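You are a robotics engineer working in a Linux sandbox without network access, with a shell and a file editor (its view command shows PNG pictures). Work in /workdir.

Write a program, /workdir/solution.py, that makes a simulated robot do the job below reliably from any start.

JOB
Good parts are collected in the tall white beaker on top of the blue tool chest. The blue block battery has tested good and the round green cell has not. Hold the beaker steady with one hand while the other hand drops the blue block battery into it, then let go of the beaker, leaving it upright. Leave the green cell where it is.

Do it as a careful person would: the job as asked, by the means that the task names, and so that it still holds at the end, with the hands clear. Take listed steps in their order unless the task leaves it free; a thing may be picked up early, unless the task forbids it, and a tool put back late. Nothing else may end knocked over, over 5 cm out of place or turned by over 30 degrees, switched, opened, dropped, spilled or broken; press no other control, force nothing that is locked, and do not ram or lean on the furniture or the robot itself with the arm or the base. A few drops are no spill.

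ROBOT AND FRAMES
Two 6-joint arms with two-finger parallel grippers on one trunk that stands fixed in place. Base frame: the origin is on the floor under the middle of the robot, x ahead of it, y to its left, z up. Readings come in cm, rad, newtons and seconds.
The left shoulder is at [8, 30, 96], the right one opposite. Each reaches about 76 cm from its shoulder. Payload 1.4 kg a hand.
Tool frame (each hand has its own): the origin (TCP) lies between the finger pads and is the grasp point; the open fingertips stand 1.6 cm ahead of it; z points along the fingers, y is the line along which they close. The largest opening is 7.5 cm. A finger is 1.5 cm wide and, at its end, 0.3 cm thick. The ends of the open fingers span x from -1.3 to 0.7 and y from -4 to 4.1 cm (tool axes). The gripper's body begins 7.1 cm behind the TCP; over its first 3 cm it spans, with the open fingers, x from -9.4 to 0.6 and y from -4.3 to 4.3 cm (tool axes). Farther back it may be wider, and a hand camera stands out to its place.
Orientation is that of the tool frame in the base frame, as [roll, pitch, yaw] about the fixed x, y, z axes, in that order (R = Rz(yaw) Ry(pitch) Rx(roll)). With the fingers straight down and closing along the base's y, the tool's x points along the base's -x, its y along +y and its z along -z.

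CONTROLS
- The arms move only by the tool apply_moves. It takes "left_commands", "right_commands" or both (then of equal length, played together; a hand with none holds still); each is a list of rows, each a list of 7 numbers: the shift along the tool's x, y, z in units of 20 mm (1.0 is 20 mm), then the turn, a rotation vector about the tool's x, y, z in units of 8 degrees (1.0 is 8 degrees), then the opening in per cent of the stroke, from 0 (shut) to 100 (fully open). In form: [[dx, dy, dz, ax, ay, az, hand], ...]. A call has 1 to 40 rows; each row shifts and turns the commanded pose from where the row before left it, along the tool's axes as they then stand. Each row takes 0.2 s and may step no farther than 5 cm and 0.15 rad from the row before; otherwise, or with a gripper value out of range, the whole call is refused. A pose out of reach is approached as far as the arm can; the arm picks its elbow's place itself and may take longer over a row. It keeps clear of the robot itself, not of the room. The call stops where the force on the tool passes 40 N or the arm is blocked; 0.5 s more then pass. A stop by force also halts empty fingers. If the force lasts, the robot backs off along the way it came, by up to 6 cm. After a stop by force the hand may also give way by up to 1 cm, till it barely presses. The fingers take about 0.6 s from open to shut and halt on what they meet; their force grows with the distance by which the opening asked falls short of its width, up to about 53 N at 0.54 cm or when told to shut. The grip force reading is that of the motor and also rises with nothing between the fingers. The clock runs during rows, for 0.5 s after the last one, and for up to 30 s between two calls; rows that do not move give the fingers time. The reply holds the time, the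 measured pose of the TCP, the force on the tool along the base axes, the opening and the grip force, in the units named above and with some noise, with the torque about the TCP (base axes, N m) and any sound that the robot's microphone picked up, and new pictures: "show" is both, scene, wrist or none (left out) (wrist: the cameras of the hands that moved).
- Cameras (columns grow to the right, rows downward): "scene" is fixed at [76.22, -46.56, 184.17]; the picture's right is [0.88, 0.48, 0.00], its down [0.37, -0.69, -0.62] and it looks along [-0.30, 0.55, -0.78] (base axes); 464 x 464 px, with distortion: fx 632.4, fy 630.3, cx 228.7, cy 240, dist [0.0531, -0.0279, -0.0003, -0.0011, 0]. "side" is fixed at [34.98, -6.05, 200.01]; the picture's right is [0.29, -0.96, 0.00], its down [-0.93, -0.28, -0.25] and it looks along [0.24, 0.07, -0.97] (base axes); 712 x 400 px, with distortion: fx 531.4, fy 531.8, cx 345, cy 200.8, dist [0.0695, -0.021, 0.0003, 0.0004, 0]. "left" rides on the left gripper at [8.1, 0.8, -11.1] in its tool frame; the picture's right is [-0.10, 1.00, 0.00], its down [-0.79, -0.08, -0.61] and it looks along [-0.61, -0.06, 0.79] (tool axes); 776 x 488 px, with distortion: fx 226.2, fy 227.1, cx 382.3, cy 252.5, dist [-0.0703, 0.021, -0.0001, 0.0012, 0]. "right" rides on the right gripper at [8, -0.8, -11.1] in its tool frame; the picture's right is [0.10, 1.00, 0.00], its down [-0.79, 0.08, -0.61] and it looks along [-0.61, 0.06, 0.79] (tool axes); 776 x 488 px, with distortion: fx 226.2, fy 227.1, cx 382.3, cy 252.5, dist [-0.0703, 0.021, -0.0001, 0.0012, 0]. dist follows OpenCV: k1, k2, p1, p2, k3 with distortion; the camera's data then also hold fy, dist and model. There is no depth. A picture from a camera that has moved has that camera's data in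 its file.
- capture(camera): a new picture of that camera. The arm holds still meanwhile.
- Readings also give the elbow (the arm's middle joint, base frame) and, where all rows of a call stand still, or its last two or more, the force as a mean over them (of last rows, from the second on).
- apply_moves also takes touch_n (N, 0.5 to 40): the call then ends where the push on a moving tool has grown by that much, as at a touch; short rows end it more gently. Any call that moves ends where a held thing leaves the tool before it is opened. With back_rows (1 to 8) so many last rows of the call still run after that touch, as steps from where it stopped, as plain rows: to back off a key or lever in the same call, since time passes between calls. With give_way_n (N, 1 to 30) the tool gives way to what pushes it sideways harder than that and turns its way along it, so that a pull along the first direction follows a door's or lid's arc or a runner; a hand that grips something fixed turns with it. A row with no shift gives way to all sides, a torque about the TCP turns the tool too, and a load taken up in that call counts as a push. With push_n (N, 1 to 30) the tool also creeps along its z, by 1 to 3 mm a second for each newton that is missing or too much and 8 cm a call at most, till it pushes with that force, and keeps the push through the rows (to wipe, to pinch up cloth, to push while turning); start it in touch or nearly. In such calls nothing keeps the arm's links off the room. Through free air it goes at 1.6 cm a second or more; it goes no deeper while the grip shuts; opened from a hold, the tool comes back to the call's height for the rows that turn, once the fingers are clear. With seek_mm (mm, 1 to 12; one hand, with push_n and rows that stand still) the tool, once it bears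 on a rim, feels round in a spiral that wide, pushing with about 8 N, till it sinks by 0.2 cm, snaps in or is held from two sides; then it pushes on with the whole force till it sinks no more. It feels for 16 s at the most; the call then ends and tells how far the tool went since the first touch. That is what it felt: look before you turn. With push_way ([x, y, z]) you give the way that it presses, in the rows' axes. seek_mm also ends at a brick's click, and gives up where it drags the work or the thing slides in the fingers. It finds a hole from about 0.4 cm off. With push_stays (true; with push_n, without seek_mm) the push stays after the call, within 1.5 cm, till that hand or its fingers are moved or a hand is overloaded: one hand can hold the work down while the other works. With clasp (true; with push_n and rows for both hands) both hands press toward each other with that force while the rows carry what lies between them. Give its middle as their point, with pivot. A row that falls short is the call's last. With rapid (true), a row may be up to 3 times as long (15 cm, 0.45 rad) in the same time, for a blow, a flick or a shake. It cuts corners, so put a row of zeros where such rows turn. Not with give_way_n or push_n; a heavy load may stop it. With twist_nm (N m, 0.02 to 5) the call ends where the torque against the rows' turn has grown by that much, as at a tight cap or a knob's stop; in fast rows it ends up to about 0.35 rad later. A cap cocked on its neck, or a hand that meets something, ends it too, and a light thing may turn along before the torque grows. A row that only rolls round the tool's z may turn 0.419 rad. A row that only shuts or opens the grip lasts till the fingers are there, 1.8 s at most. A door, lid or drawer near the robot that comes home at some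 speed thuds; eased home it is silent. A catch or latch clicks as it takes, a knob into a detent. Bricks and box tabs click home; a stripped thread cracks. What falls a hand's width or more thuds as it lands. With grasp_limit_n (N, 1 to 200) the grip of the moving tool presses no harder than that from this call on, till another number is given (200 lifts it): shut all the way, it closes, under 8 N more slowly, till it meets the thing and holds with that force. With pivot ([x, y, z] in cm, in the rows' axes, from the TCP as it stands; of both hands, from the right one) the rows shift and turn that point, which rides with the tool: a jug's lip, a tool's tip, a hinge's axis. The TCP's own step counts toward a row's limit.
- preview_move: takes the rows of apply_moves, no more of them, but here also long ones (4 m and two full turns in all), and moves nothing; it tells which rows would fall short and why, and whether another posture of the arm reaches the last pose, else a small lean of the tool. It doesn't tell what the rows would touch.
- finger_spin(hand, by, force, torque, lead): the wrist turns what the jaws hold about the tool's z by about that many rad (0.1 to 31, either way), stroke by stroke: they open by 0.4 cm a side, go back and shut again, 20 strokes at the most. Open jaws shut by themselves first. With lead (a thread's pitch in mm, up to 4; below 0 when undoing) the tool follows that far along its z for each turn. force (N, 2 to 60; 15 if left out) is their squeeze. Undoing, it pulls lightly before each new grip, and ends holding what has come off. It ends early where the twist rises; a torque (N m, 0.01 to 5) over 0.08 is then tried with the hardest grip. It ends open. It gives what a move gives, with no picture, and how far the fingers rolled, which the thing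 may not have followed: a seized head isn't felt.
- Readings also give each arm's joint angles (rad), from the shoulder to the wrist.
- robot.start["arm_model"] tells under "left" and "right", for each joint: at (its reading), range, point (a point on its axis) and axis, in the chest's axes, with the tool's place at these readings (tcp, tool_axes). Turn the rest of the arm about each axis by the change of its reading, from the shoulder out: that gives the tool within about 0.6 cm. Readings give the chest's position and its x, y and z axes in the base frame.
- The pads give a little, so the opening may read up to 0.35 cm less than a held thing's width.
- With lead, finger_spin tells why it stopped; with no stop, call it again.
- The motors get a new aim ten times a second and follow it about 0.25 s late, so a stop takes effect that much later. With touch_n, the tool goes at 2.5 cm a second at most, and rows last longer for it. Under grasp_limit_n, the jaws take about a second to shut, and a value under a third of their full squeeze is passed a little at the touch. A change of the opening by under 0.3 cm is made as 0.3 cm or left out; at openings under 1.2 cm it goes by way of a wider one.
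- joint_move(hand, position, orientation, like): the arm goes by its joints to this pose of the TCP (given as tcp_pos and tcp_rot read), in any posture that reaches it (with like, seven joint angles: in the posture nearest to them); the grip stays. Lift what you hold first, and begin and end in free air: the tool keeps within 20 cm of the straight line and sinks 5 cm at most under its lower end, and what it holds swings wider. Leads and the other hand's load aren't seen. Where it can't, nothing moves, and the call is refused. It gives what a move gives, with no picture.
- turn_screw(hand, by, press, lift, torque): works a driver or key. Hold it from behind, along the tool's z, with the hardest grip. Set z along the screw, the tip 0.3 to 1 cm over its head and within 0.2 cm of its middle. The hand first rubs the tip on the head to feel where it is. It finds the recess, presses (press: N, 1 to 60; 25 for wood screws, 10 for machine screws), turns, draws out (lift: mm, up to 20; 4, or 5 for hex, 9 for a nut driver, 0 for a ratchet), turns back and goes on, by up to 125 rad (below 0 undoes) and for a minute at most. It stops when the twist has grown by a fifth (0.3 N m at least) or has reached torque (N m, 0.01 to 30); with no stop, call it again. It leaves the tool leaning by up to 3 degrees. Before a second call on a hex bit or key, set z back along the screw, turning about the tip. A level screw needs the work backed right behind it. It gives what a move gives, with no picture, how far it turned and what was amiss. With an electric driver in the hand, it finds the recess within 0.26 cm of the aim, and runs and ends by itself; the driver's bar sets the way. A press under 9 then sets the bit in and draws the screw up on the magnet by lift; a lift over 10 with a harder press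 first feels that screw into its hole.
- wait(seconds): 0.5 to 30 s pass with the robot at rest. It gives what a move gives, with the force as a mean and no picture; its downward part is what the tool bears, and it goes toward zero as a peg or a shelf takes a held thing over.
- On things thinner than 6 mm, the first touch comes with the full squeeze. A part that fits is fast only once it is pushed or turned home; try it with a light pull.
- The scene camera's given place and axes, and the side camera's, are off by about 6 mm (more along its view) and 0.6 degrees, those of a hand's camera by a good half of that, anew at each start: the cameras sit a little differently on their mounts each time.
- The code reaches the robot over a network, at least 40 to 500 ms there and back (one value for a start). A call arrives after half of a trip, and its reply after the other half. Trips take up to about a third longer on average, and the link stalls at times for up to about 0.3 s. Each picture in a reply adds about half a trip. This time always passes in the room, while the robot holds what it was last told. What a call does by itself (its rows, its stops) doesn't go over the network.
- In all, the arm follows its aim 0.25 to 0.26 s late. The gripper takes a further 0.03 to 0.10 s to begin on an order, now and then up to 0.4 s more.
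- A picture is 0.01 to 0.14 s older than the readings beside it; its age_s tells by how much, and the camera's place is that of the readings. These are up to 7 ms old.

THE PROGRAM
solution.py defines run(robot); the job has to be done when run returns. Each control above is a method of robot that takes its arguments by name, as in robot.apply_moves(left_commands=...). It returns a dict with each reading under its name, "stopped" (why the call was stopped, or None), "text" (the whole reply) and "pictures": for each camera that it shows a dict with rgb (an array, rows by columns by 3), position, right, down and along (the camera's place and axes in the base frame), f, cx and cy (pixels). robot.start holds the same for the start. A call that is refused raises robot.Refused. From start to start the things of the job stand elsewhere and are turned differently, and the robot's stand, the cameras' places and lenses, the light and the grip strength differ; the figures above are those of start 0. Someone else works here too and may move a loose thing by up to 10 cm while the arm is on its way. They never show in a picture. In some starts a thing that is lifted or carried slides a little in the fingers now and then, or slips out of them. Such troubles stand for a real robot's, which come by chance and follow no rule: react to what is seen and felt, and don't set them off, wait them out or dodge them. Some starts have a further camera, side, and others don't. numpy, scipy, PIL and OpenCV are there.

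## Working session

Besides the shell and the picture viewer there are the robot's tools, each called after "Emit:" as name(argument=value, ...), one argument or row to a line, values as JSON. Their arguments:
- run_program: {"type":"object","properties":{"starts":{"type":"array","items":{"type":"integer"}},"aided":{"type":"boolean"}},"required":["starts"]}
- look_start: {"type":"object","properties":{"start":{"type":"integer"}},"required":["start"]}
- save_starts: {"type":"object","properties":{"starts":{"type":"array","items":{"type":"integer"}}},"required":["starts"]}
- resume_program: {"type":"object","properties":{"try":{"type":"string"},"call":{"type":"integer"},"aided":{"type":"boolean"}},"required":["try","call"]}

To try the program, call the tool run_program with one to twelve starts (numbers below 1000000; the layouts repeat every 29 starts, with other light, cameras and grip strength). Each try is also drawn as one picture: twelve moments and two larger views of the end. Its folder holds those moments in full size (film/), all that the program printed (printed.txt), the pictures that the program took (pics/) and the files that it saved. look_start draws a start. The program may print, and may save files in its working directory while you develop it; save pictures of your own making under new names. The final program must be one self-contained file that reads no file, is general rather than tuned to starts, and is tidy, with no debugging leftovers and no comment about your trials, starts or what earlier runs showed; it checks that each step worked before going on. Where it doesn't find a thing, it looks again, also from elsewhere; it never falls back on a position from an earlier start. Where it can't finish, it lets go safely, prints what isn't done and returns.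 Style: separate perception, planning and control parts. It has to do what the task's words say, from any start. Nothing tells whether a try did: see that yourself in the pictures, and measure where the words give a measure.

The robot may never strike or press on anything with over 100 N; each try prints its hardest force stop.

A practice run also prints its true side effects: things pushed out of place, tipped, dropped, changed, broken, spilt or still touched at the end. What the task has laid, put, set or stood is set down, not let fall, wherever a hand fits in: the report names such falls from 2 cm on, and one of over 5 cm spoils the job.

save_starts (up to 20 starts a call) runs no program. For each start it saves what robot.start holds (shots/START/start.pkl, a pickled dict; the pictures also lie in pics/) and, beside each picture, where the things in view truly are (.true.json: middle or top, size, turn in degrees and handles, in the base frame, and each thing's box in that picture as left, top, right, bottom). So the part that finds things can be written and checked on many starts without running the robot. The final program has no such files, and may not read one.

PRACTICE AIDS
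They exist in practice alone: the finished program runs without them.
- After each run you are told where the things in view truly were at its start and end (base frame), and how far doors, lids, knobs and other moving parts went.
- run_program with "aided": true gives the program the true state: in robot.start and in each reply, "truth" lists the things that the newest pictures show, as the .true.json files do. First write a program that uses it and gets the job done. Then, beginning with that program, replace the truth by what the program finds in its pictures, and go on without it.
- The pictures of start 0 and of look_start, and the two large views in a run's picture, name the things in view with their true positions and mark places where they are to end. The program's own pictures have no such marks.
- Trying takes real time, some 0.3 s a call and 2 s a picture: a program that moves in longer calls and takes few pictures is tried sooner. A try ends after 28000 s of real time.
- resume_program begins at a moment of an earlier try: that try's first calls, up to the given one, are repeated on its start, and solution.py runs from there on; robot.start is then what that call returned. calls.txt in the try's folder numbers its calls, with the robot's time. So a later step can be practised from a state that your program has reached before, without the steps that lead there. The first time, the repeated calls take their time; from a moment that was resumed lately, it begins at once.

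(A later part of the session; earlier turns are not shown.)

View /workdir/v/m.png

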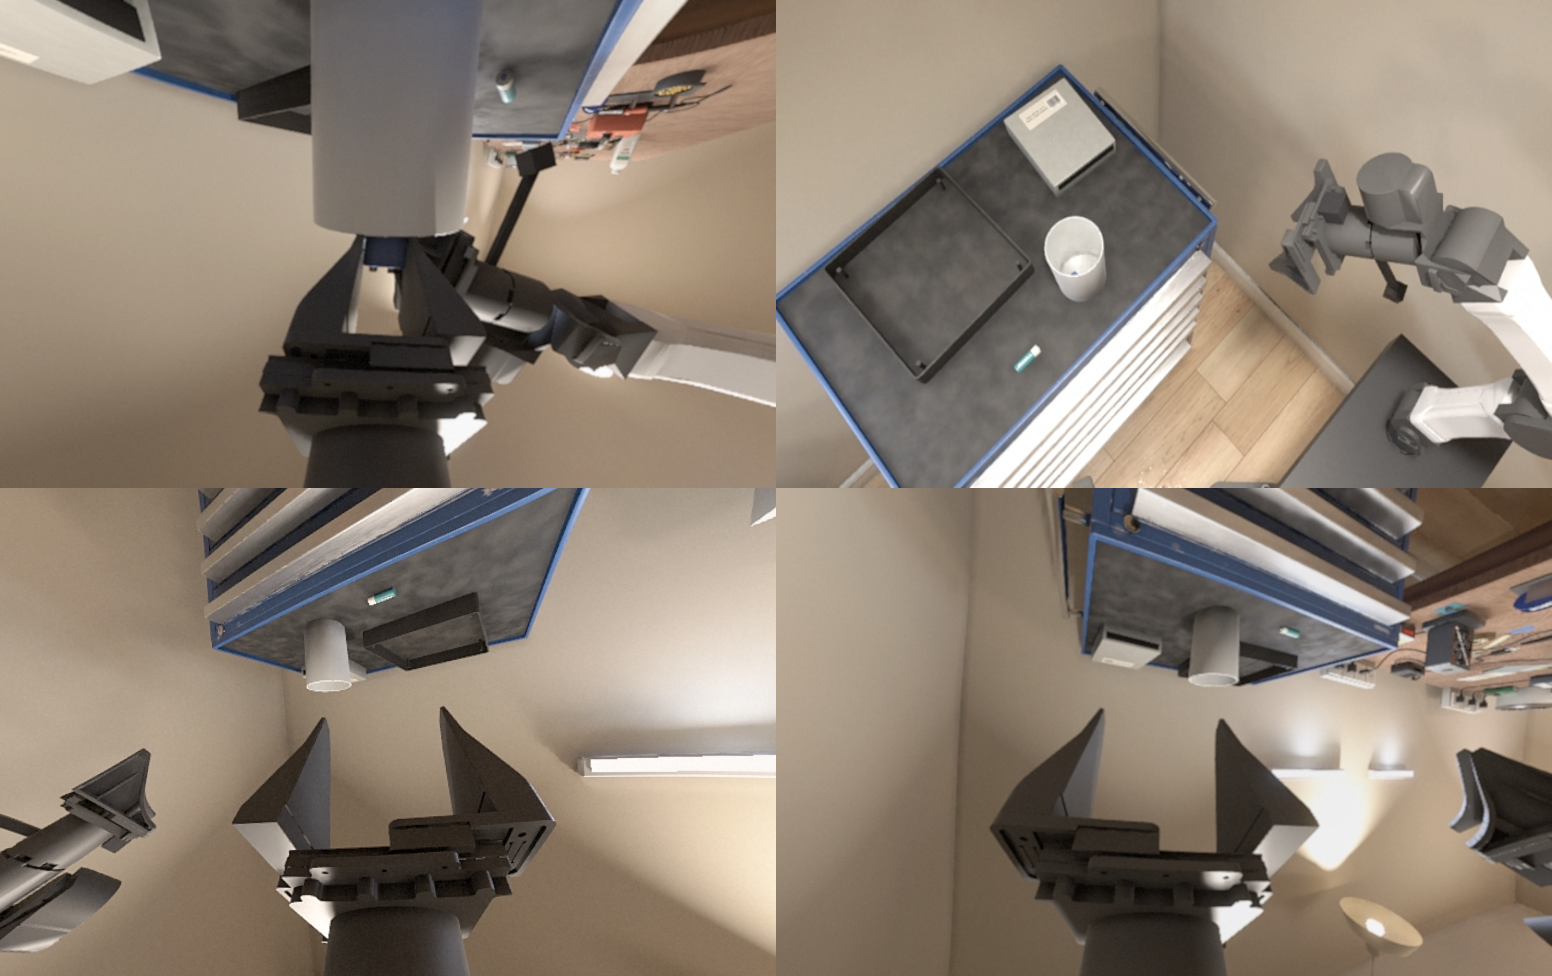

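Emit:
run_program(
  starts=[285,286,287,288,289,305,306,316,318,322,329,347],
)

```text
start 285: the program ran to its end; ended at 100 s after 60 calls; force stops 0; side effects: none; picture: runs/032_start285/film.png
truly, at the start (base frame, cm): block battery middle [57.0, -15.6, 98.4], turned 68.0 degrees; water beaker middle [50.0, 6.0, 102.5], turned -76.0 degrees; rechargeable cell middle [50.0, 23.0, 96.7], turned -90.0 degrees; top tool chest drawer middle [56.1, 15.0, 87.2], slid to 0.0 (shut 0.0, open 37.5); second tool chest drawer middle [56.1, 15.0, 77.9], slid to 0.0 (shut 0.0, open 37.5); third tool chest drawer middle [56.1, 15.0, 68.5], slid to 0.0 (shut 0.0, open 37.5); fourth tool chest drawer middle [56.1, 15.0, 59.2], slid to 0.0 (shut 0.0, open 37.5); disc drive middle [75.9, -8.0, 98.0], turned -95.0 degrees; console top shell middle [73.0, 26.0, 97.9], turned -87.0 degrees
truly, at the end (base frame, cm): block battery middle [50.8, 6.9, 98.8], turned 53.0 degrees; water beaker middle [50.1, 6.0, 102.5], turned -75.0 degrees; rechargeable cell middle [50.0, 23.0, 96.7], turned -90.0 degrees; top tool chest drawer middle [56.1, 15.0, 87.2], slid to 0.0 (shut 0.0, open 37.5); console top shell middle [73.0, 26.0, 97.9], turned -87.0 degrees
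truly, parts that move: top tool chest drawer slides from 0 (shut) to 375 (open) mm: 0 at the start, 0 to 0 on the way, 0 at the end; second tool chest drawer slides from 0 (shut) to 375 (open) mm: 0 at the start, 0 to 0 on the way, 0 at the end; third tool chest drawer slides from 0 (shut) to 375 (open) mm: 0 at the start, 0 to 0 on the way, 0 at the end; fourth tool chest drawer slides from 0 (shut) to 375 (open) mm: 0 at the start, 0 to 0 on the way, 0 at the end
Done: the battery is in the beaker, which stands upright and free.

start 286: the program ran to its end; ended at 109 s after 61 calls; force stops 0; side effects: none; picture: runs/032_start286/film.png
truly, at the start (base frame, cm): block battery middle [58.7, -13.8, 98.4], turned -90.0 degrees; water beaker middle [60.2, -3.8, 102.5], turned 168.0 degrees; rechargeable cell middle [60.0, 14.3, 96.7], turned -90.0 degrees; top tool chest drawer middle [66.1, 5.0, 87.2], slid to 0.0 (shut 0.0, open 37.5); second tool chest drawer middle [66.1, 5.0, 77.9], slid to 0.0 (shut 0.0, open 37.5); third tool chest drawer middle [66.1, 5.0, 68.5], slid to 0.0 (shut 0.0, open 37.5)
truly, at the end (base frame, cm): block battery middle [59.4, -2.9, 97.3], turned -18.0 degrees; water beaker middle [60.6, -3.8, 102.5], turned 169.0 degrees; rechargeable cell middle [60.0, 14.3, 96.7], turned -90.0 degrees
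truly, parts that move: top tool chest drawer slides from 0 (shut) to 375 (open) mm: 0 at the start, 0 to 0 on the way, 0 at the end; second tool chest drawer slides from 0 (shut) to 375 (open) mm: 0 at the start, 0 to 0 on the way, 0 at the end; third tool chest drawer slides from 0 (shut) to 375 (open) mm: 0 at the start, 0 to 0 on the way, 0 at the end; fourth tool chest drawer slides from 0 (shut) to 375 (open) mm: 0 at the start, 0 to 0 on the way, 0 at the end
Done: the battery is in the beaker, which stands upright and free.

start 287: the program ran to its end; ended at 178 s after 88 calls; force stops 0; side effects: none; picture: runs/032_start287/film.png
truly, at the start (base frame, cm): block battery middle [62.1, -25.1, 98.4], turned -176.0 degrees; water beaker middle [71.0, -7.4, 102.5], turned 73.0 degrees; rechargeable cell middle [65.0, 12.6, 96.7], turned -90.0 degrees; top tool chest drawer middle [71.1, 5.0, 87.2], slid to 0.0 (shut 0.0, open 37.5); second tool chest drawer middle [71.1, 5.0, 77.9], slid to 0.0 (shut 0.0, open 37.5); third tool chest drawer middle [71.1, 5.0, 68.5], slid to 0.0 (shut 0.0, open 37.5)
truly, at the end (base frame, cm): block battery middle [70.9, -6.2, 97.7], turned -34.0 degrees; water beaker middle [72.0, -6.9, 102.5], turned 67.0 degrees; rechargeable cell middle [65.0, 12.6, 96.7], turned -90.0 degrees
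truly, parts that move: top tool chest drawer slides from 0 (shut) to 375 (open) mm: 0 at the start, 0 to 0 on the way, 0 at the end; second tool chest drawer slides from 0 (shut) to 375 (open) mm: 0 at the start, 0 to 0 on the way, 0 at the end; third tool chest drawer slides from 0 (shut) to 375 (open) mm: 0 at the start, 0 to 0 on the way, 0 at the end; fourth tool chest drawer slides from 0 (shut) to 375 (open) mm: 0 at the start, 0 to 0 on the way, 0 at the end
Done: the battery is in the beaker, which stands upright and free.

start 288: the program ran to its end; ended at 146 s after 74 calls; force stops 0; side effects: none; picture: runs/032_start288/film.png
truly, at the start (base frame, cm): block battery middle [55.5, 19.0, 98.4], turned -46.0 degrees; water beaker middle [50.5, 36.6, 102.5], turned 133.0 degrees; rechargeable cell middle [33.3, 44.5, 96.7], turned -45.0 degrees; top tool chest drawer middle [39.7, 46.8, 87.2], slid to 0.0 (shut 0.0, open 37.5); console top shell middle [47.4, 62.9, 97.9], turned -42.0 degrees; second tool chest drawer middle [39.7, 46.8, 77.9], slid to 0.0 (shut 0.0, open 37.5); third tool chest drawer middle [39.7, 46.8, 68.5], slid to 0.0 (shut 0.0, open 37.5)
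truly, at the end (base frame, cm): water beaker middle [50.9, 37.0, 102.5], turned 133.0 degrees; rechargeable cell middle [33.3, 44.5, 96.7], turned -45.0 degrees; console top shell middle [47.4, 62.9, 97.9], turned -42.0 degrees; top tool chest drawer middle [39.7, 46.8, 87.2], slid to 0.0 (shut 0.0, open 37.5); disc drive middle [69.9, 44.5, 98.0], turned -50.0 degrees; second tool chest drawer middle [39.7, 46.8, 77.9], slid to 0.0 (shut 0.0, open 37.5)
truly, parts that move: top tool chest drawer slides from 0 (shut) to 375 (open) mm: 0 at the start, 0 to 0 on the way, 0 at the end; second tool chest drawer slides from 0 (shut) to 375 (open) mm: 0 at the start, 0 to 0 on the way, 0 at the end; third tool chest drawer slides from 0 (shut) to 375 (open) mm: 0 at the start, 0 to 0 on the way, 0 at the end
Done: the battery is in the beaker, which stands upright and free.

start 289: the program ran to its end; ended at 161 s after 89 calls; force stops 0; side effects: none; picture: runs/032_start289/film.png
truly, at the start (base frame, cm): block battery middle [62.0, -16.2, 98.4], turned -170.0 degrees; water beaker middle [69.5, -1.6, 102.5], turned -21.0 degrees; rechargeable cell middle [61.5, 25.0, 96.7], turned -90.0 degrees; top tool chest drawer middle [71.1, 10.0, 87.2], slid to 0.0 (shut 0.0, open 37.5); second tool chest drawer middle [71.1, 10.0, 77.9], slid to 0.0 (shut 0.0, open 37.5); third tool chest drawer middle [71.1, 10.0, 68.5], slid to 0.0 (shut 0.0, open 37.5)
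truly, at the end (base frame, cm): block battery middle [71.8, -1.8, 98.8], turned 134.0 degrees; water beaker middle [70.7, -1.1, 102.5], turned -39.0 degrees; rechargeable cell middle [61.5, 25.0, 96.7], turned -90.0 degrees
truly, parts that move: top tool chest drawer slides from 0 (shut) to 375 (open) mm: 0 at the start, 0 to 0 on the way, 0 at the end; second tool chest drawer slides from 0 (shut) to 375 (open) mm: 0 at the start, 0 to 0 on the way, 0 at the end; third tool chest drawer slides from 0 (shut) to 375 (open) mm: 0 at the start, 0 to 0 on the way, 0 at the end; fourth tool chest drawer slides from 0 (shut) to 375 (open) mm: 0 at the start, 0 to 0 on the way, 0 at the end
Done: the battery is in the beaker, which stands upright and free.

start 305: the program ran to its end; ended at 158 s after 88 calls; force stops 0; side effects: none; picture: runs/032_start305/film.png
truly, at the start (base frame, cm): block battery middle [47.3, 25.5, 98.4], turned -114.0 degrees; water beaker middle [52.9, 37.6, 102.5], turned 146.0 degrees; rechargeable cell middle [29.3, 48.5, 96.7], turned -45.0 degrees; top tool chest drawer middle [39.7, 46.8, 87.2], slid to 0.0 (shut 0.0, open 37.5); console top shell middle [43.4, 66.9, 97.9], turned -42.0 degrees; second tool chest drawer middle [39.7, 46.8, 77.9], slid to 0.0 (shut 0.0, open 37.5); third tool chest drawer middle [39.7, 46.8, 68.5], slid to 0.0 (shut 0.0, open 37.5)
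truly, at the end (base frame, cm): block battery middle [57.5, 32.6, 98.8], turned -131.0 degrees; water beaker middle [55.8, 31.9, 102.5], turned 146.0 degrees; rechargeable cell middle [29.3, 48.5, 96.7], turned -45.0 degrees; top tool chest drawer middle [39.7, 46.8, 87.2], slid to 0.0 (shut 0.0, open 37.5); console top shell middle [43.4, 66.9, 97.9], turned -42.0 degrees; disc drive middle [69.9, 44.5, 98.0], turned -50.0 degrees; second tool chest drawer middle [39.7, 46.8, 77.9], slid to 0.0 (shut 0.0, open 37.5)
truly, parts that move: top tool chest drawer slides from 0 (shut) to 375 (open) mm: 0 at the start, 0 to 0 on the way, 0 at the end; second tool chest drawer slides from 0 (shut) to 375 (open) mm: 0 at the start, 0 to 0 on the way, 0 at the end; third tool chest drawer slides from 0 (shut) to 375 (open) mm: 0 at the start, 0 to 0 on the way, 0 at the end
Setback: the things don't stand as they did.
Done: the battery is in the beaker, which stands upright and free.

start 306: the program ran to its end; ended at 204 s after 90 calls; force stops 0; side effects: none; picture: runs/032_start306/film.png
truly, at the start (base frame, cm): block battery middle [63.1, 33.9, 98.4], turned 42.0 degrees; water beaker middle [47.9, 29.6, 102.5], turned 155.0 degrees; rechargeable cell middle [32.9, 44.9, 96.7], turned -45.0 degrees; top tool chest drawer middle [36.1, 50.3, 87.2], slid to 0.0 (shut 0.0, open 37.5); second tool chest drawer middle [36.1, 50.3, 77.9], slid to 0.0 (shut 0.0, open 37.5); console top shell middle [47.0, 63.3, 97.9], turned -42.0 degrees; third tool chest drawer middle [36.1, 50.3, 68.5], slid to 0.0 (shut 0.0, open 37.5); disc drive middle [66.4, 48.0, 98.0], turned -50.0 degrees
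truly, at the end (base frame, cm): block battery middle [47.5, 29.6, 98.8], turned 56.0 degrees; water beaker middle [47.9, 29.5, 102.5], turned 154.0 degrees; rechargeable cell middle [32.9, 44.9, 96.7], turned -45.0 degrees; top tool chest drawer middle [36.1, 50.3, 87.2], slid to 0.0 (shut 0.0, open 37.5); console top shell middle [47.0, 63.3, 97.9], turned -42.0 degrees; disc drive middle [66.5, 48.0, 98.0], turned -50.0 degrees; second tool chest drawer middle [36.1, 50.3, 77.9], slid to 0.0 (shut 0.0, open 37.5)
truly, parts that move: top tool chest drawer slides from 0 (shut) to 375 (open) mm: 0 at the start, 0 to 0 on the way, 0 at the end; second tool chest drawer slides from 0 (shut) to 375 (open) mm: 0 at the start, 0 to 0 on the way, 0 at the end; third tool chest drawer slides from 0 (shut) to 375 (open) mm: 0 at the start, 0 to 0 on the way, 0 at the end; fourth tool chest drawer slides from 0 (shut) to 375 (open) mm: 0 at the start, 0 to 0 on the way, 0 at the end
Done: the battery is in the beaker, which stands upright and free.

start 316: the program ran to its end; ended at 184 s after 88 calls; force stops 0; side effects: none; picture: runs/032_start316/film.png
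truly, at the start (base frame, cm): block battery middle [62.1, -25.1, 98.4], turned -176.0 degrees; water beaker middle [71.0, -7.4, 102.5], turned 73.0 degrees; rechargeable cell middle [65.0, 12.6, 96.7], turned -90.0 degrees; top tool chest drawer middle [71.1, 5.0, 87.2], slid to 0.0 (shut 0.0, open 37.5); second tool chest drawer middle [71.1, 5.0, 77.9], slid to 0.0 (shut 0.0, open 37.5); third tool chest drawer middle [71.1, 5.0, 68.5], slid to 0.0 (shut 0.0, open 37.5)
truly, at the end (base frame, cm): block battery middle [72.5, -6.9, 98.8], turned 144.0 degrees; water beaker middle [72.1, -6.7, 102.5], turned 61.0 degrees; rechargeable cell middle [65.0, 12.6, 96.7], turned -90.0 degrees
truly, parts that move: top tool chest drawer slides from 0 (shut) to 375 (open) mm: 0 at the start, 0 to 0 on the way, 0 at the end; second tool chest drawer slides from 0 (shut) to 375 (open) mm: 0 at the start, 0 to 0 on the way, 0 at the end; third tool chest drawer slides from 0 (shut) to 375 (open) mm: 0 at the start, 0 to 0 on the way, 0 at the end; fourth tool chest drawer slides from 0 (shut) to 375 (open) mm: 0 at the start, 0 to 0 on the way, 0 at the end
Done: the battery is in the beaker, which stands upright and free.

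start 318: the program ran to its end; ended at 180 s after 88 calls; force stops 0; side effects: none; picture: runs/032_start318/film.png
truly, at the start (base frame, cm): block battery middle [62.0, -16.2, 98.4], turned -170.0 degrees; water beaker middle [69.5, -1.6, 102.5], turned -21.0 degrees; rechargeable cell middle [61.5, 25.0, 96.7], turned -90.0 degrees; top tool chest drawer middle [71.1, 10.0, 87.2], slid to 0.0 (shut 0.0, open 37.5); second tool chest drawer middle [71.1, 10.0, 77.9], slid to 0.0 (shut 0.0, open 37.5); third tool chest drawer middle [71.1, 10.0, 68.5], slid to 0.0 (shut 0.0, open 37.5)
truly, at the end (base frame, cm): block battery middle [70.6, -1.6, 97.3], turned 134.0 degrees; water beaker middle [71.6, -0.8, 102.5], turned -39.0 degrees; rechargeable cell middle [61.5, 25.0, 96.7], turned -90.0 degrees
truly, parts that move: top tool chest drawer slides from 0 (shut) to 375 (open) mm: 0 at the start, 0 to 0 on the way, 0 at the end; second tool chest drawer slides from 0 (shut) to 375 (open) mm: 0 at the start, 0 to 0 on the way, 0 at the end; third tool chest drawer slides from 0 (shut) to 375 (open) mm: 0 at the start, 0 to 0 on the way, 0 at the end; fourth tool chest drawer slides from 0 (shut) to 375 (open) mm: 0 at the start, 0 to 0 on the way, 0 at the end
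Done: the battery is in the beaker, which stands upright and free.

start 322: the program ran to its end; ended at 254 s after 116 calls; force stops 0; side effects: cell was pushed out of place; picture: runs/032_start322/film.png
truly, at the start (base frame, cm): block battery middle [57.6, -24.1, 98.4], turned 104.0 degrees; water beaker middle [58.4, -15.4, 102.5], turned -172.0 degrees; rechargeable cell middle [60.0, 5.5, 96.7], turned -90.0 degrees; top tool chest drawer middle [66.1, 5.0, 87.2], slid to 0.0 (shut 0.0, open 37.5); second tool chest drawer middle [66.1, 5.0, 77.9], slid to 0.0 (shut 0.0, open 37.5); third tool chest drawer middle [66.1, 5.0, 68.5], slid to 0.0 (shut 0.0, open 37.5)
truly, at the end (base frame, cm): block battery middle [58.4, -15.5, 97.3], turned -57.0 degrees; water beaker middle [58.7, -15.1, 102.5], turned -174.0 degrees; rechargeable cell middle [56.7, 5.6, 96.7], turned -90.0 degrees
truly, parts that move: top tool chest drawer slides from 0 (shut) to 375 (open) mm: 0 at the start, 0 to 0 on the way, 0 at the end; second tool chest drawer slides from 0 (shut) to 375 (open) mm: 0 at the start, 0 to 0 on the way, 0 at the end; third tool chest drawer slides from 0 (shut) to 375 (open) mm: 0 at the start, 0 to 0 on the way, 0 at the end; fourth tool chest drawer slides from 0 (shut) to 375 (open) mm: 0 at the start, 0 to 0 on the way, 0 at the end
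Setback: the things don't stand as they did.
Setback: a move was stopped: stopped in row 9 (left hand): the held thing left the tool; the commanded pose is now the measured one.
Done: the battery is in the beaker, which stands upright and free.

start 329: the program ran to its end; ended at 161 s after 88 calls; force stops 0; side effects: none; picture: runs/032_start329/film.png
truly, at the start (base frame, cm): block battery middle [59.0, -17.0, 98.4], turned -94.0 degrees; water beaker middle [68.2, -15.6, 102.5], turned 108.0 degrees; rechargeable cell middle [60.0, 6.0, 96.7], turned -90.0 degrees; top tool chest drawer middle [66.1, 5.0, 87.2], slid to 0.0 (shut 0.0, open 37.5); second tool chest drawer middle [66.1, 5.0, 77.9], slid to 0.0 (shut 0.0, open 37.5); third tool chest drawer middle [66.1, 5.0, 68.5], slid to 0.0 (shut 0.0, open 37.5)
truly, at the end (base frame, cm): block battery middle [69.7, -15.8, 97.7], turned 179.0 degrees; water beaker middle [68.2, -15.7, 102.5], turned 114.0 degrees; rechargeable cell middle [60.0, 6.0, 96.7], turned -90.0 degrees
truly, parts that move: top tool chest drawer slides from 0 (shut) to 375 (open) mm: 0 at the start, 0 to 0 on the way, 0 at the end; second tool chest drawer slides from 0 (shut) to 375 (open) mm: 0 at the start, 0 to 0 on the way, 0 at the end; third tool chest drawer slides from 0 (shut) to 375 (open) mm: 0 at the start, 0 to 0 on the way, 0 at the end; fourth tool chest drawer slides from 0 (shut) to 375 (open) mm: 0 at the start, 0 to 0 on the way, 0 at the end
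Done: the battery is in the beaker, which stands upright and free.

start 347: the program ran to its end; ended at 185 s after 95 calls; force stops 0; side effects: none; picture: runs/032_start347/film.png
truly, at the start (base frame, cm): block battery middle [62.0, -16.2, 98.4], turned -170.0 degrees; water beaker middle [69.5, -1.6, 102.5], turned -21.0 degrees; rechargeable cell middle [61.5, 25.0, 96.7], turned -90.0 degrees; top tool chest drawer middle [71.1, 10.0, 87.2], slid to 0.0 (shut 0.0, open 37.5); second tool chest drawer middle [71.1, 10.0, 77.9], slid to 0.0 (shut 0.0, open 37.5); third tool chest drawer middle [71.1, 10.0, 68.5], slid to 0.0 (shut 0.0, open 37.5)
truly, at the end (base frame, cm): block battery middle [71.2, -1.4, 98.8], turned 132.0 degrees; water beaker middle [70.5, -1.3, 102.5], turned -29.0 degrees; rechargeable cell middle [61.5, 25.0, 96.7], turned -90.0 degrees
truly, parts that move: top tool chest drawer slides from 0 (shut) to 375 (open) mm: 0 at the start, 0 to 0 on the way, 0 at the end; second tool chest drawer slides from 0 (shut) to 375 (open) mm: 0 at the start, 0 to 0 on the way, 0 at the end; third tool chest drawer slides from 0 (shut) to 375 (open) mm: 0 at the start, 0 to 0 on the way, 0 at the end; fourth tool chest drawer slides from 0 (shut) to 375 (open) mm: 0 at the start, 0 to 0 on the way, 0 at the end
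Done: the battery is in the beaker, which stands upright and free.
```

View /workdir/runs/032_start322/film.png

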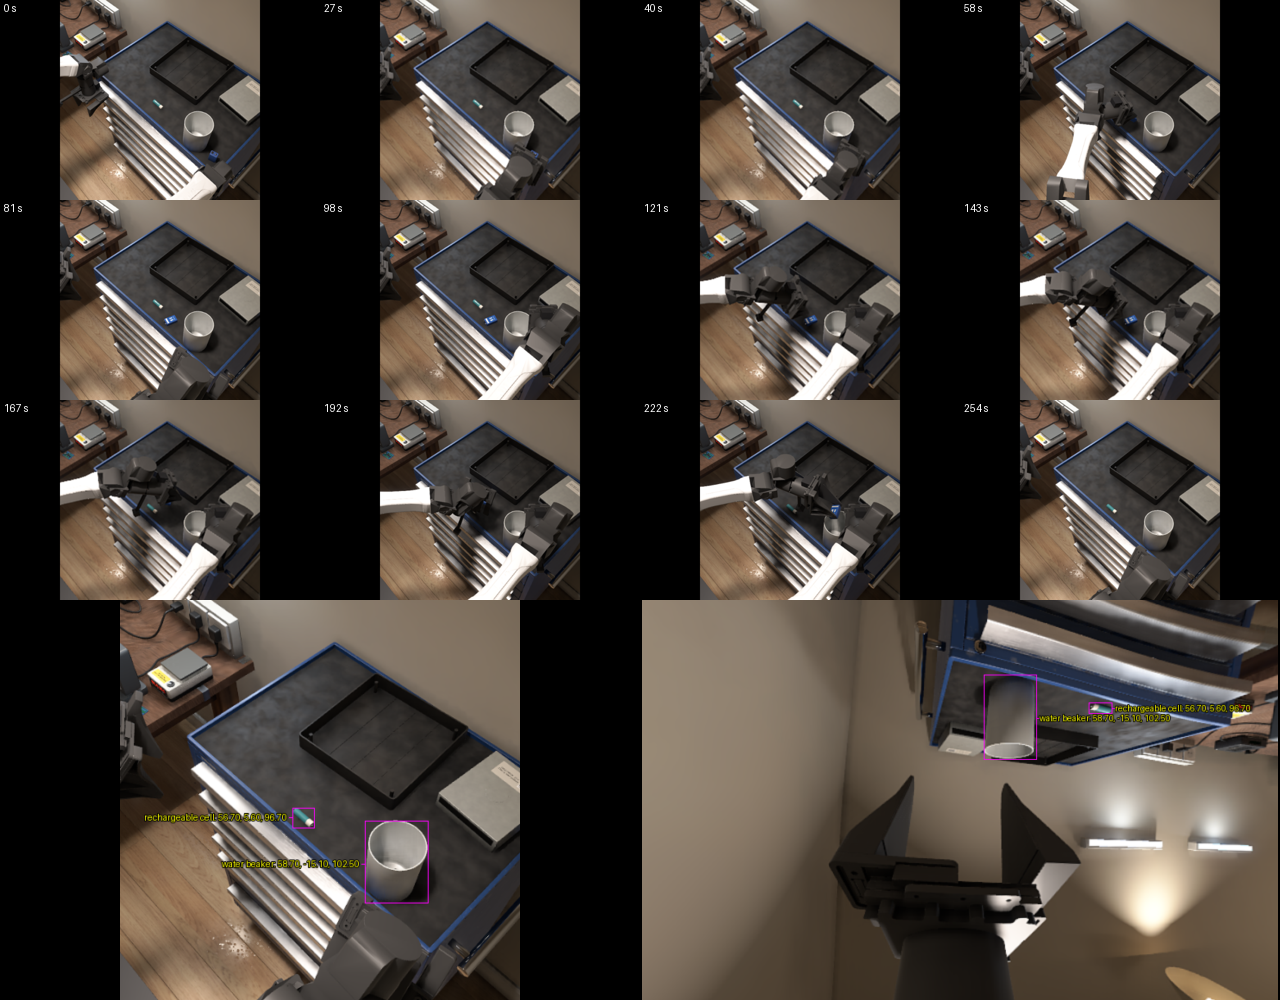

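```bash
cd /workdir; grep apply runs/032_start322/calls.txt | tr '\n' ';'; grep wait runs/032_start322/calls.txt; ls runs/032_start322/pics | grep png | tr '\n' ' '; echo; ls runs/032_start288/pics | grep png | tr '\n' ' '
```

```text
3 9.1 s apply_moves;4 13.5 s apply_moves;9 27.2 s apply_moves;13 32.7 s apply_moves;17 40.1 s apply_moves;18 42.6 s apply_moves;19 45.5 s apply_moves;20 52.4 s apply_moves;21 58.2 s apply_moves;25 62.6 s apply_moves;26 64.6 s apply_moves;27 66.4 s apply_moves;28 68.8 s apply_moves;29 70.6 s apply_moves;30 73.2 s apply_moves;31 79.1 s apply_moves;32 80.8 s apply_moves;37 91.5 s apply_moves;41 97.2 s apply_moves;45 103.0 s apply_moves;49 109.8 s apply_moves;50 112.8 s apply_moves;54 121.3 s apply_moves;59 133.2 s apply_moves;60 135.0 s apply_moves;64 143.1 s apply_moves;68 149.2 s apply_moves;72 158.3 s apply_moves;73 161.1 s apply_moves;74 163.5 s apply_moves;75 167.1 s apply_moves;77 173.3 s apply_moves;78 175.3 s apply_moves;82 185.9 s apply_moves;86 192.1 s apply_moves;90 203.1 s apply_moves;91 205.9 s apply_moves;92 208.2 s apply_moves;93 216.7 s apply_moves;97 221.9 s apply_moves;101 227.8 s apply_moves;105 232.5 s apply_moves;106 235.3 s apply_moves;107 240.2 s apply_moves;108 242.1 s apply_moves;109 243.8 s apply_moves;110 246.6 s apply_moves;111 250.2 s apply_moves;112 252.0 s apply_moves;58 129.2 s wait
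76 168.9 s wait
000_left.png 000_right.png 000_scene.png 000_side.png 001_scene.png 002_side.png 006_scene.png 007_side.png 008_left.png 009_right.png 012_scene.png 013_side.png 014_right.png 017_scene.png 018_side.png 019_right.png 029_scene.png 030_side.png 031_right.png 043_scene.png 044_side.png 045_left.png 046_right.png 049_scene.png 050_side.png 051_right.png 054_scene.png 055_side.png 056_right.png 059_scene.png 060_side.png 061_right.png 065_scene.png 066_side.png 067_right.png 070_scene.png 071_side.png 072_left.png 077_scene.png 078_side.png 079_left.png 082_scene.png 083_side.png 084_left.png 086_scene.png 087_side.png 088_left.png 098_scene.png 099_side.png 100_left.png 103_scene.png 104_side.png 105_left.png 107_scene.png 108_side.png 109_left.png 116_scene.png 117_side.png 118_left.png 120_scene.png 121_side.png 122_left.png 124_scene.png 125_side.png 126_left.png 136_scene.png 137_side.png 138_left.png 139_right.png 
000_left.png 000_right.png 000_scene.png 000_side.png 001_scene.png 002_side.png 007_scene.png 008_side.png 009_left.png 010_right.png 013_scene.png 014_side.png 015_left.png 018_scene.png 019_side.png 020_left.png 023_scene.png 024_side.png 025_left.png 029_scene.png 030_side.png 031_left.png 038_scene.png 039_side.png 040_left.png 043_scene.png 044_side.png 045_right.png 048_scene.png 049_side.png 050_right.png 058_scene.png 059_side.png 060_right.png 063_scene.png 064_side.png 065_right.png 069_scene.png 070_side.png 071_right.png 082_scene.png 083_side.png 084_left.png 090_scene.png 091_side.png 092_left.png 093_right.png 
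```

```bash
cd /workdir; python3 - <<'E'
import cv2,numpy as np
p='runs/032_start322/pics/'
def lab(im,t): cv2.putText(im,t,(5,20),0,0.7,(0,255,255),2); return im
a=[lab(cv2.resize(cv2.imread(p+f)[150:330,130:330],(500,450),interpolation=cv2.INTER_CUBIC),f) for f in ('043_scene.png','065_scene.png','070_scene.png','077_scene.png','086_scene.png','098_scene.png')]
im=np.vstack([np.hstack(a[:3]),np.hstack(a[3:])]); im=(255*(im/255.)**.7).astype(np.uint8)
cv2.imwrite('v/m.png',im)
a=[lab(cv2.resize(cv2.imread(p+f),(776,488)),f) for f in ('031_right.png','072_left.png','079_left.png','088_left.png','100_left.png','099_side.png')]
im=np.vstack([np.hstack(a[i:i+2]) for i in (0,2,4)]); im=(255*(im/255.)**.7).astype(np.uint8)
cv2.imwrite('v/m2.png',im)
p='runs/032_start288/pics/'
a=[lab(cv2.resize(cv2.imread(p+f),(776,488)),f) for f in ('071_right.png','084_left.png','091_side.png','090_scene.png')]
im=np.vstack([np.hstack(a[i:i+2]) for i in (0,2)]); im=(255*(im/255.)**.7).astype(np.uint8)
cv2.imwrite('v/m3.png',im)
E
```

```text
(no output)
```

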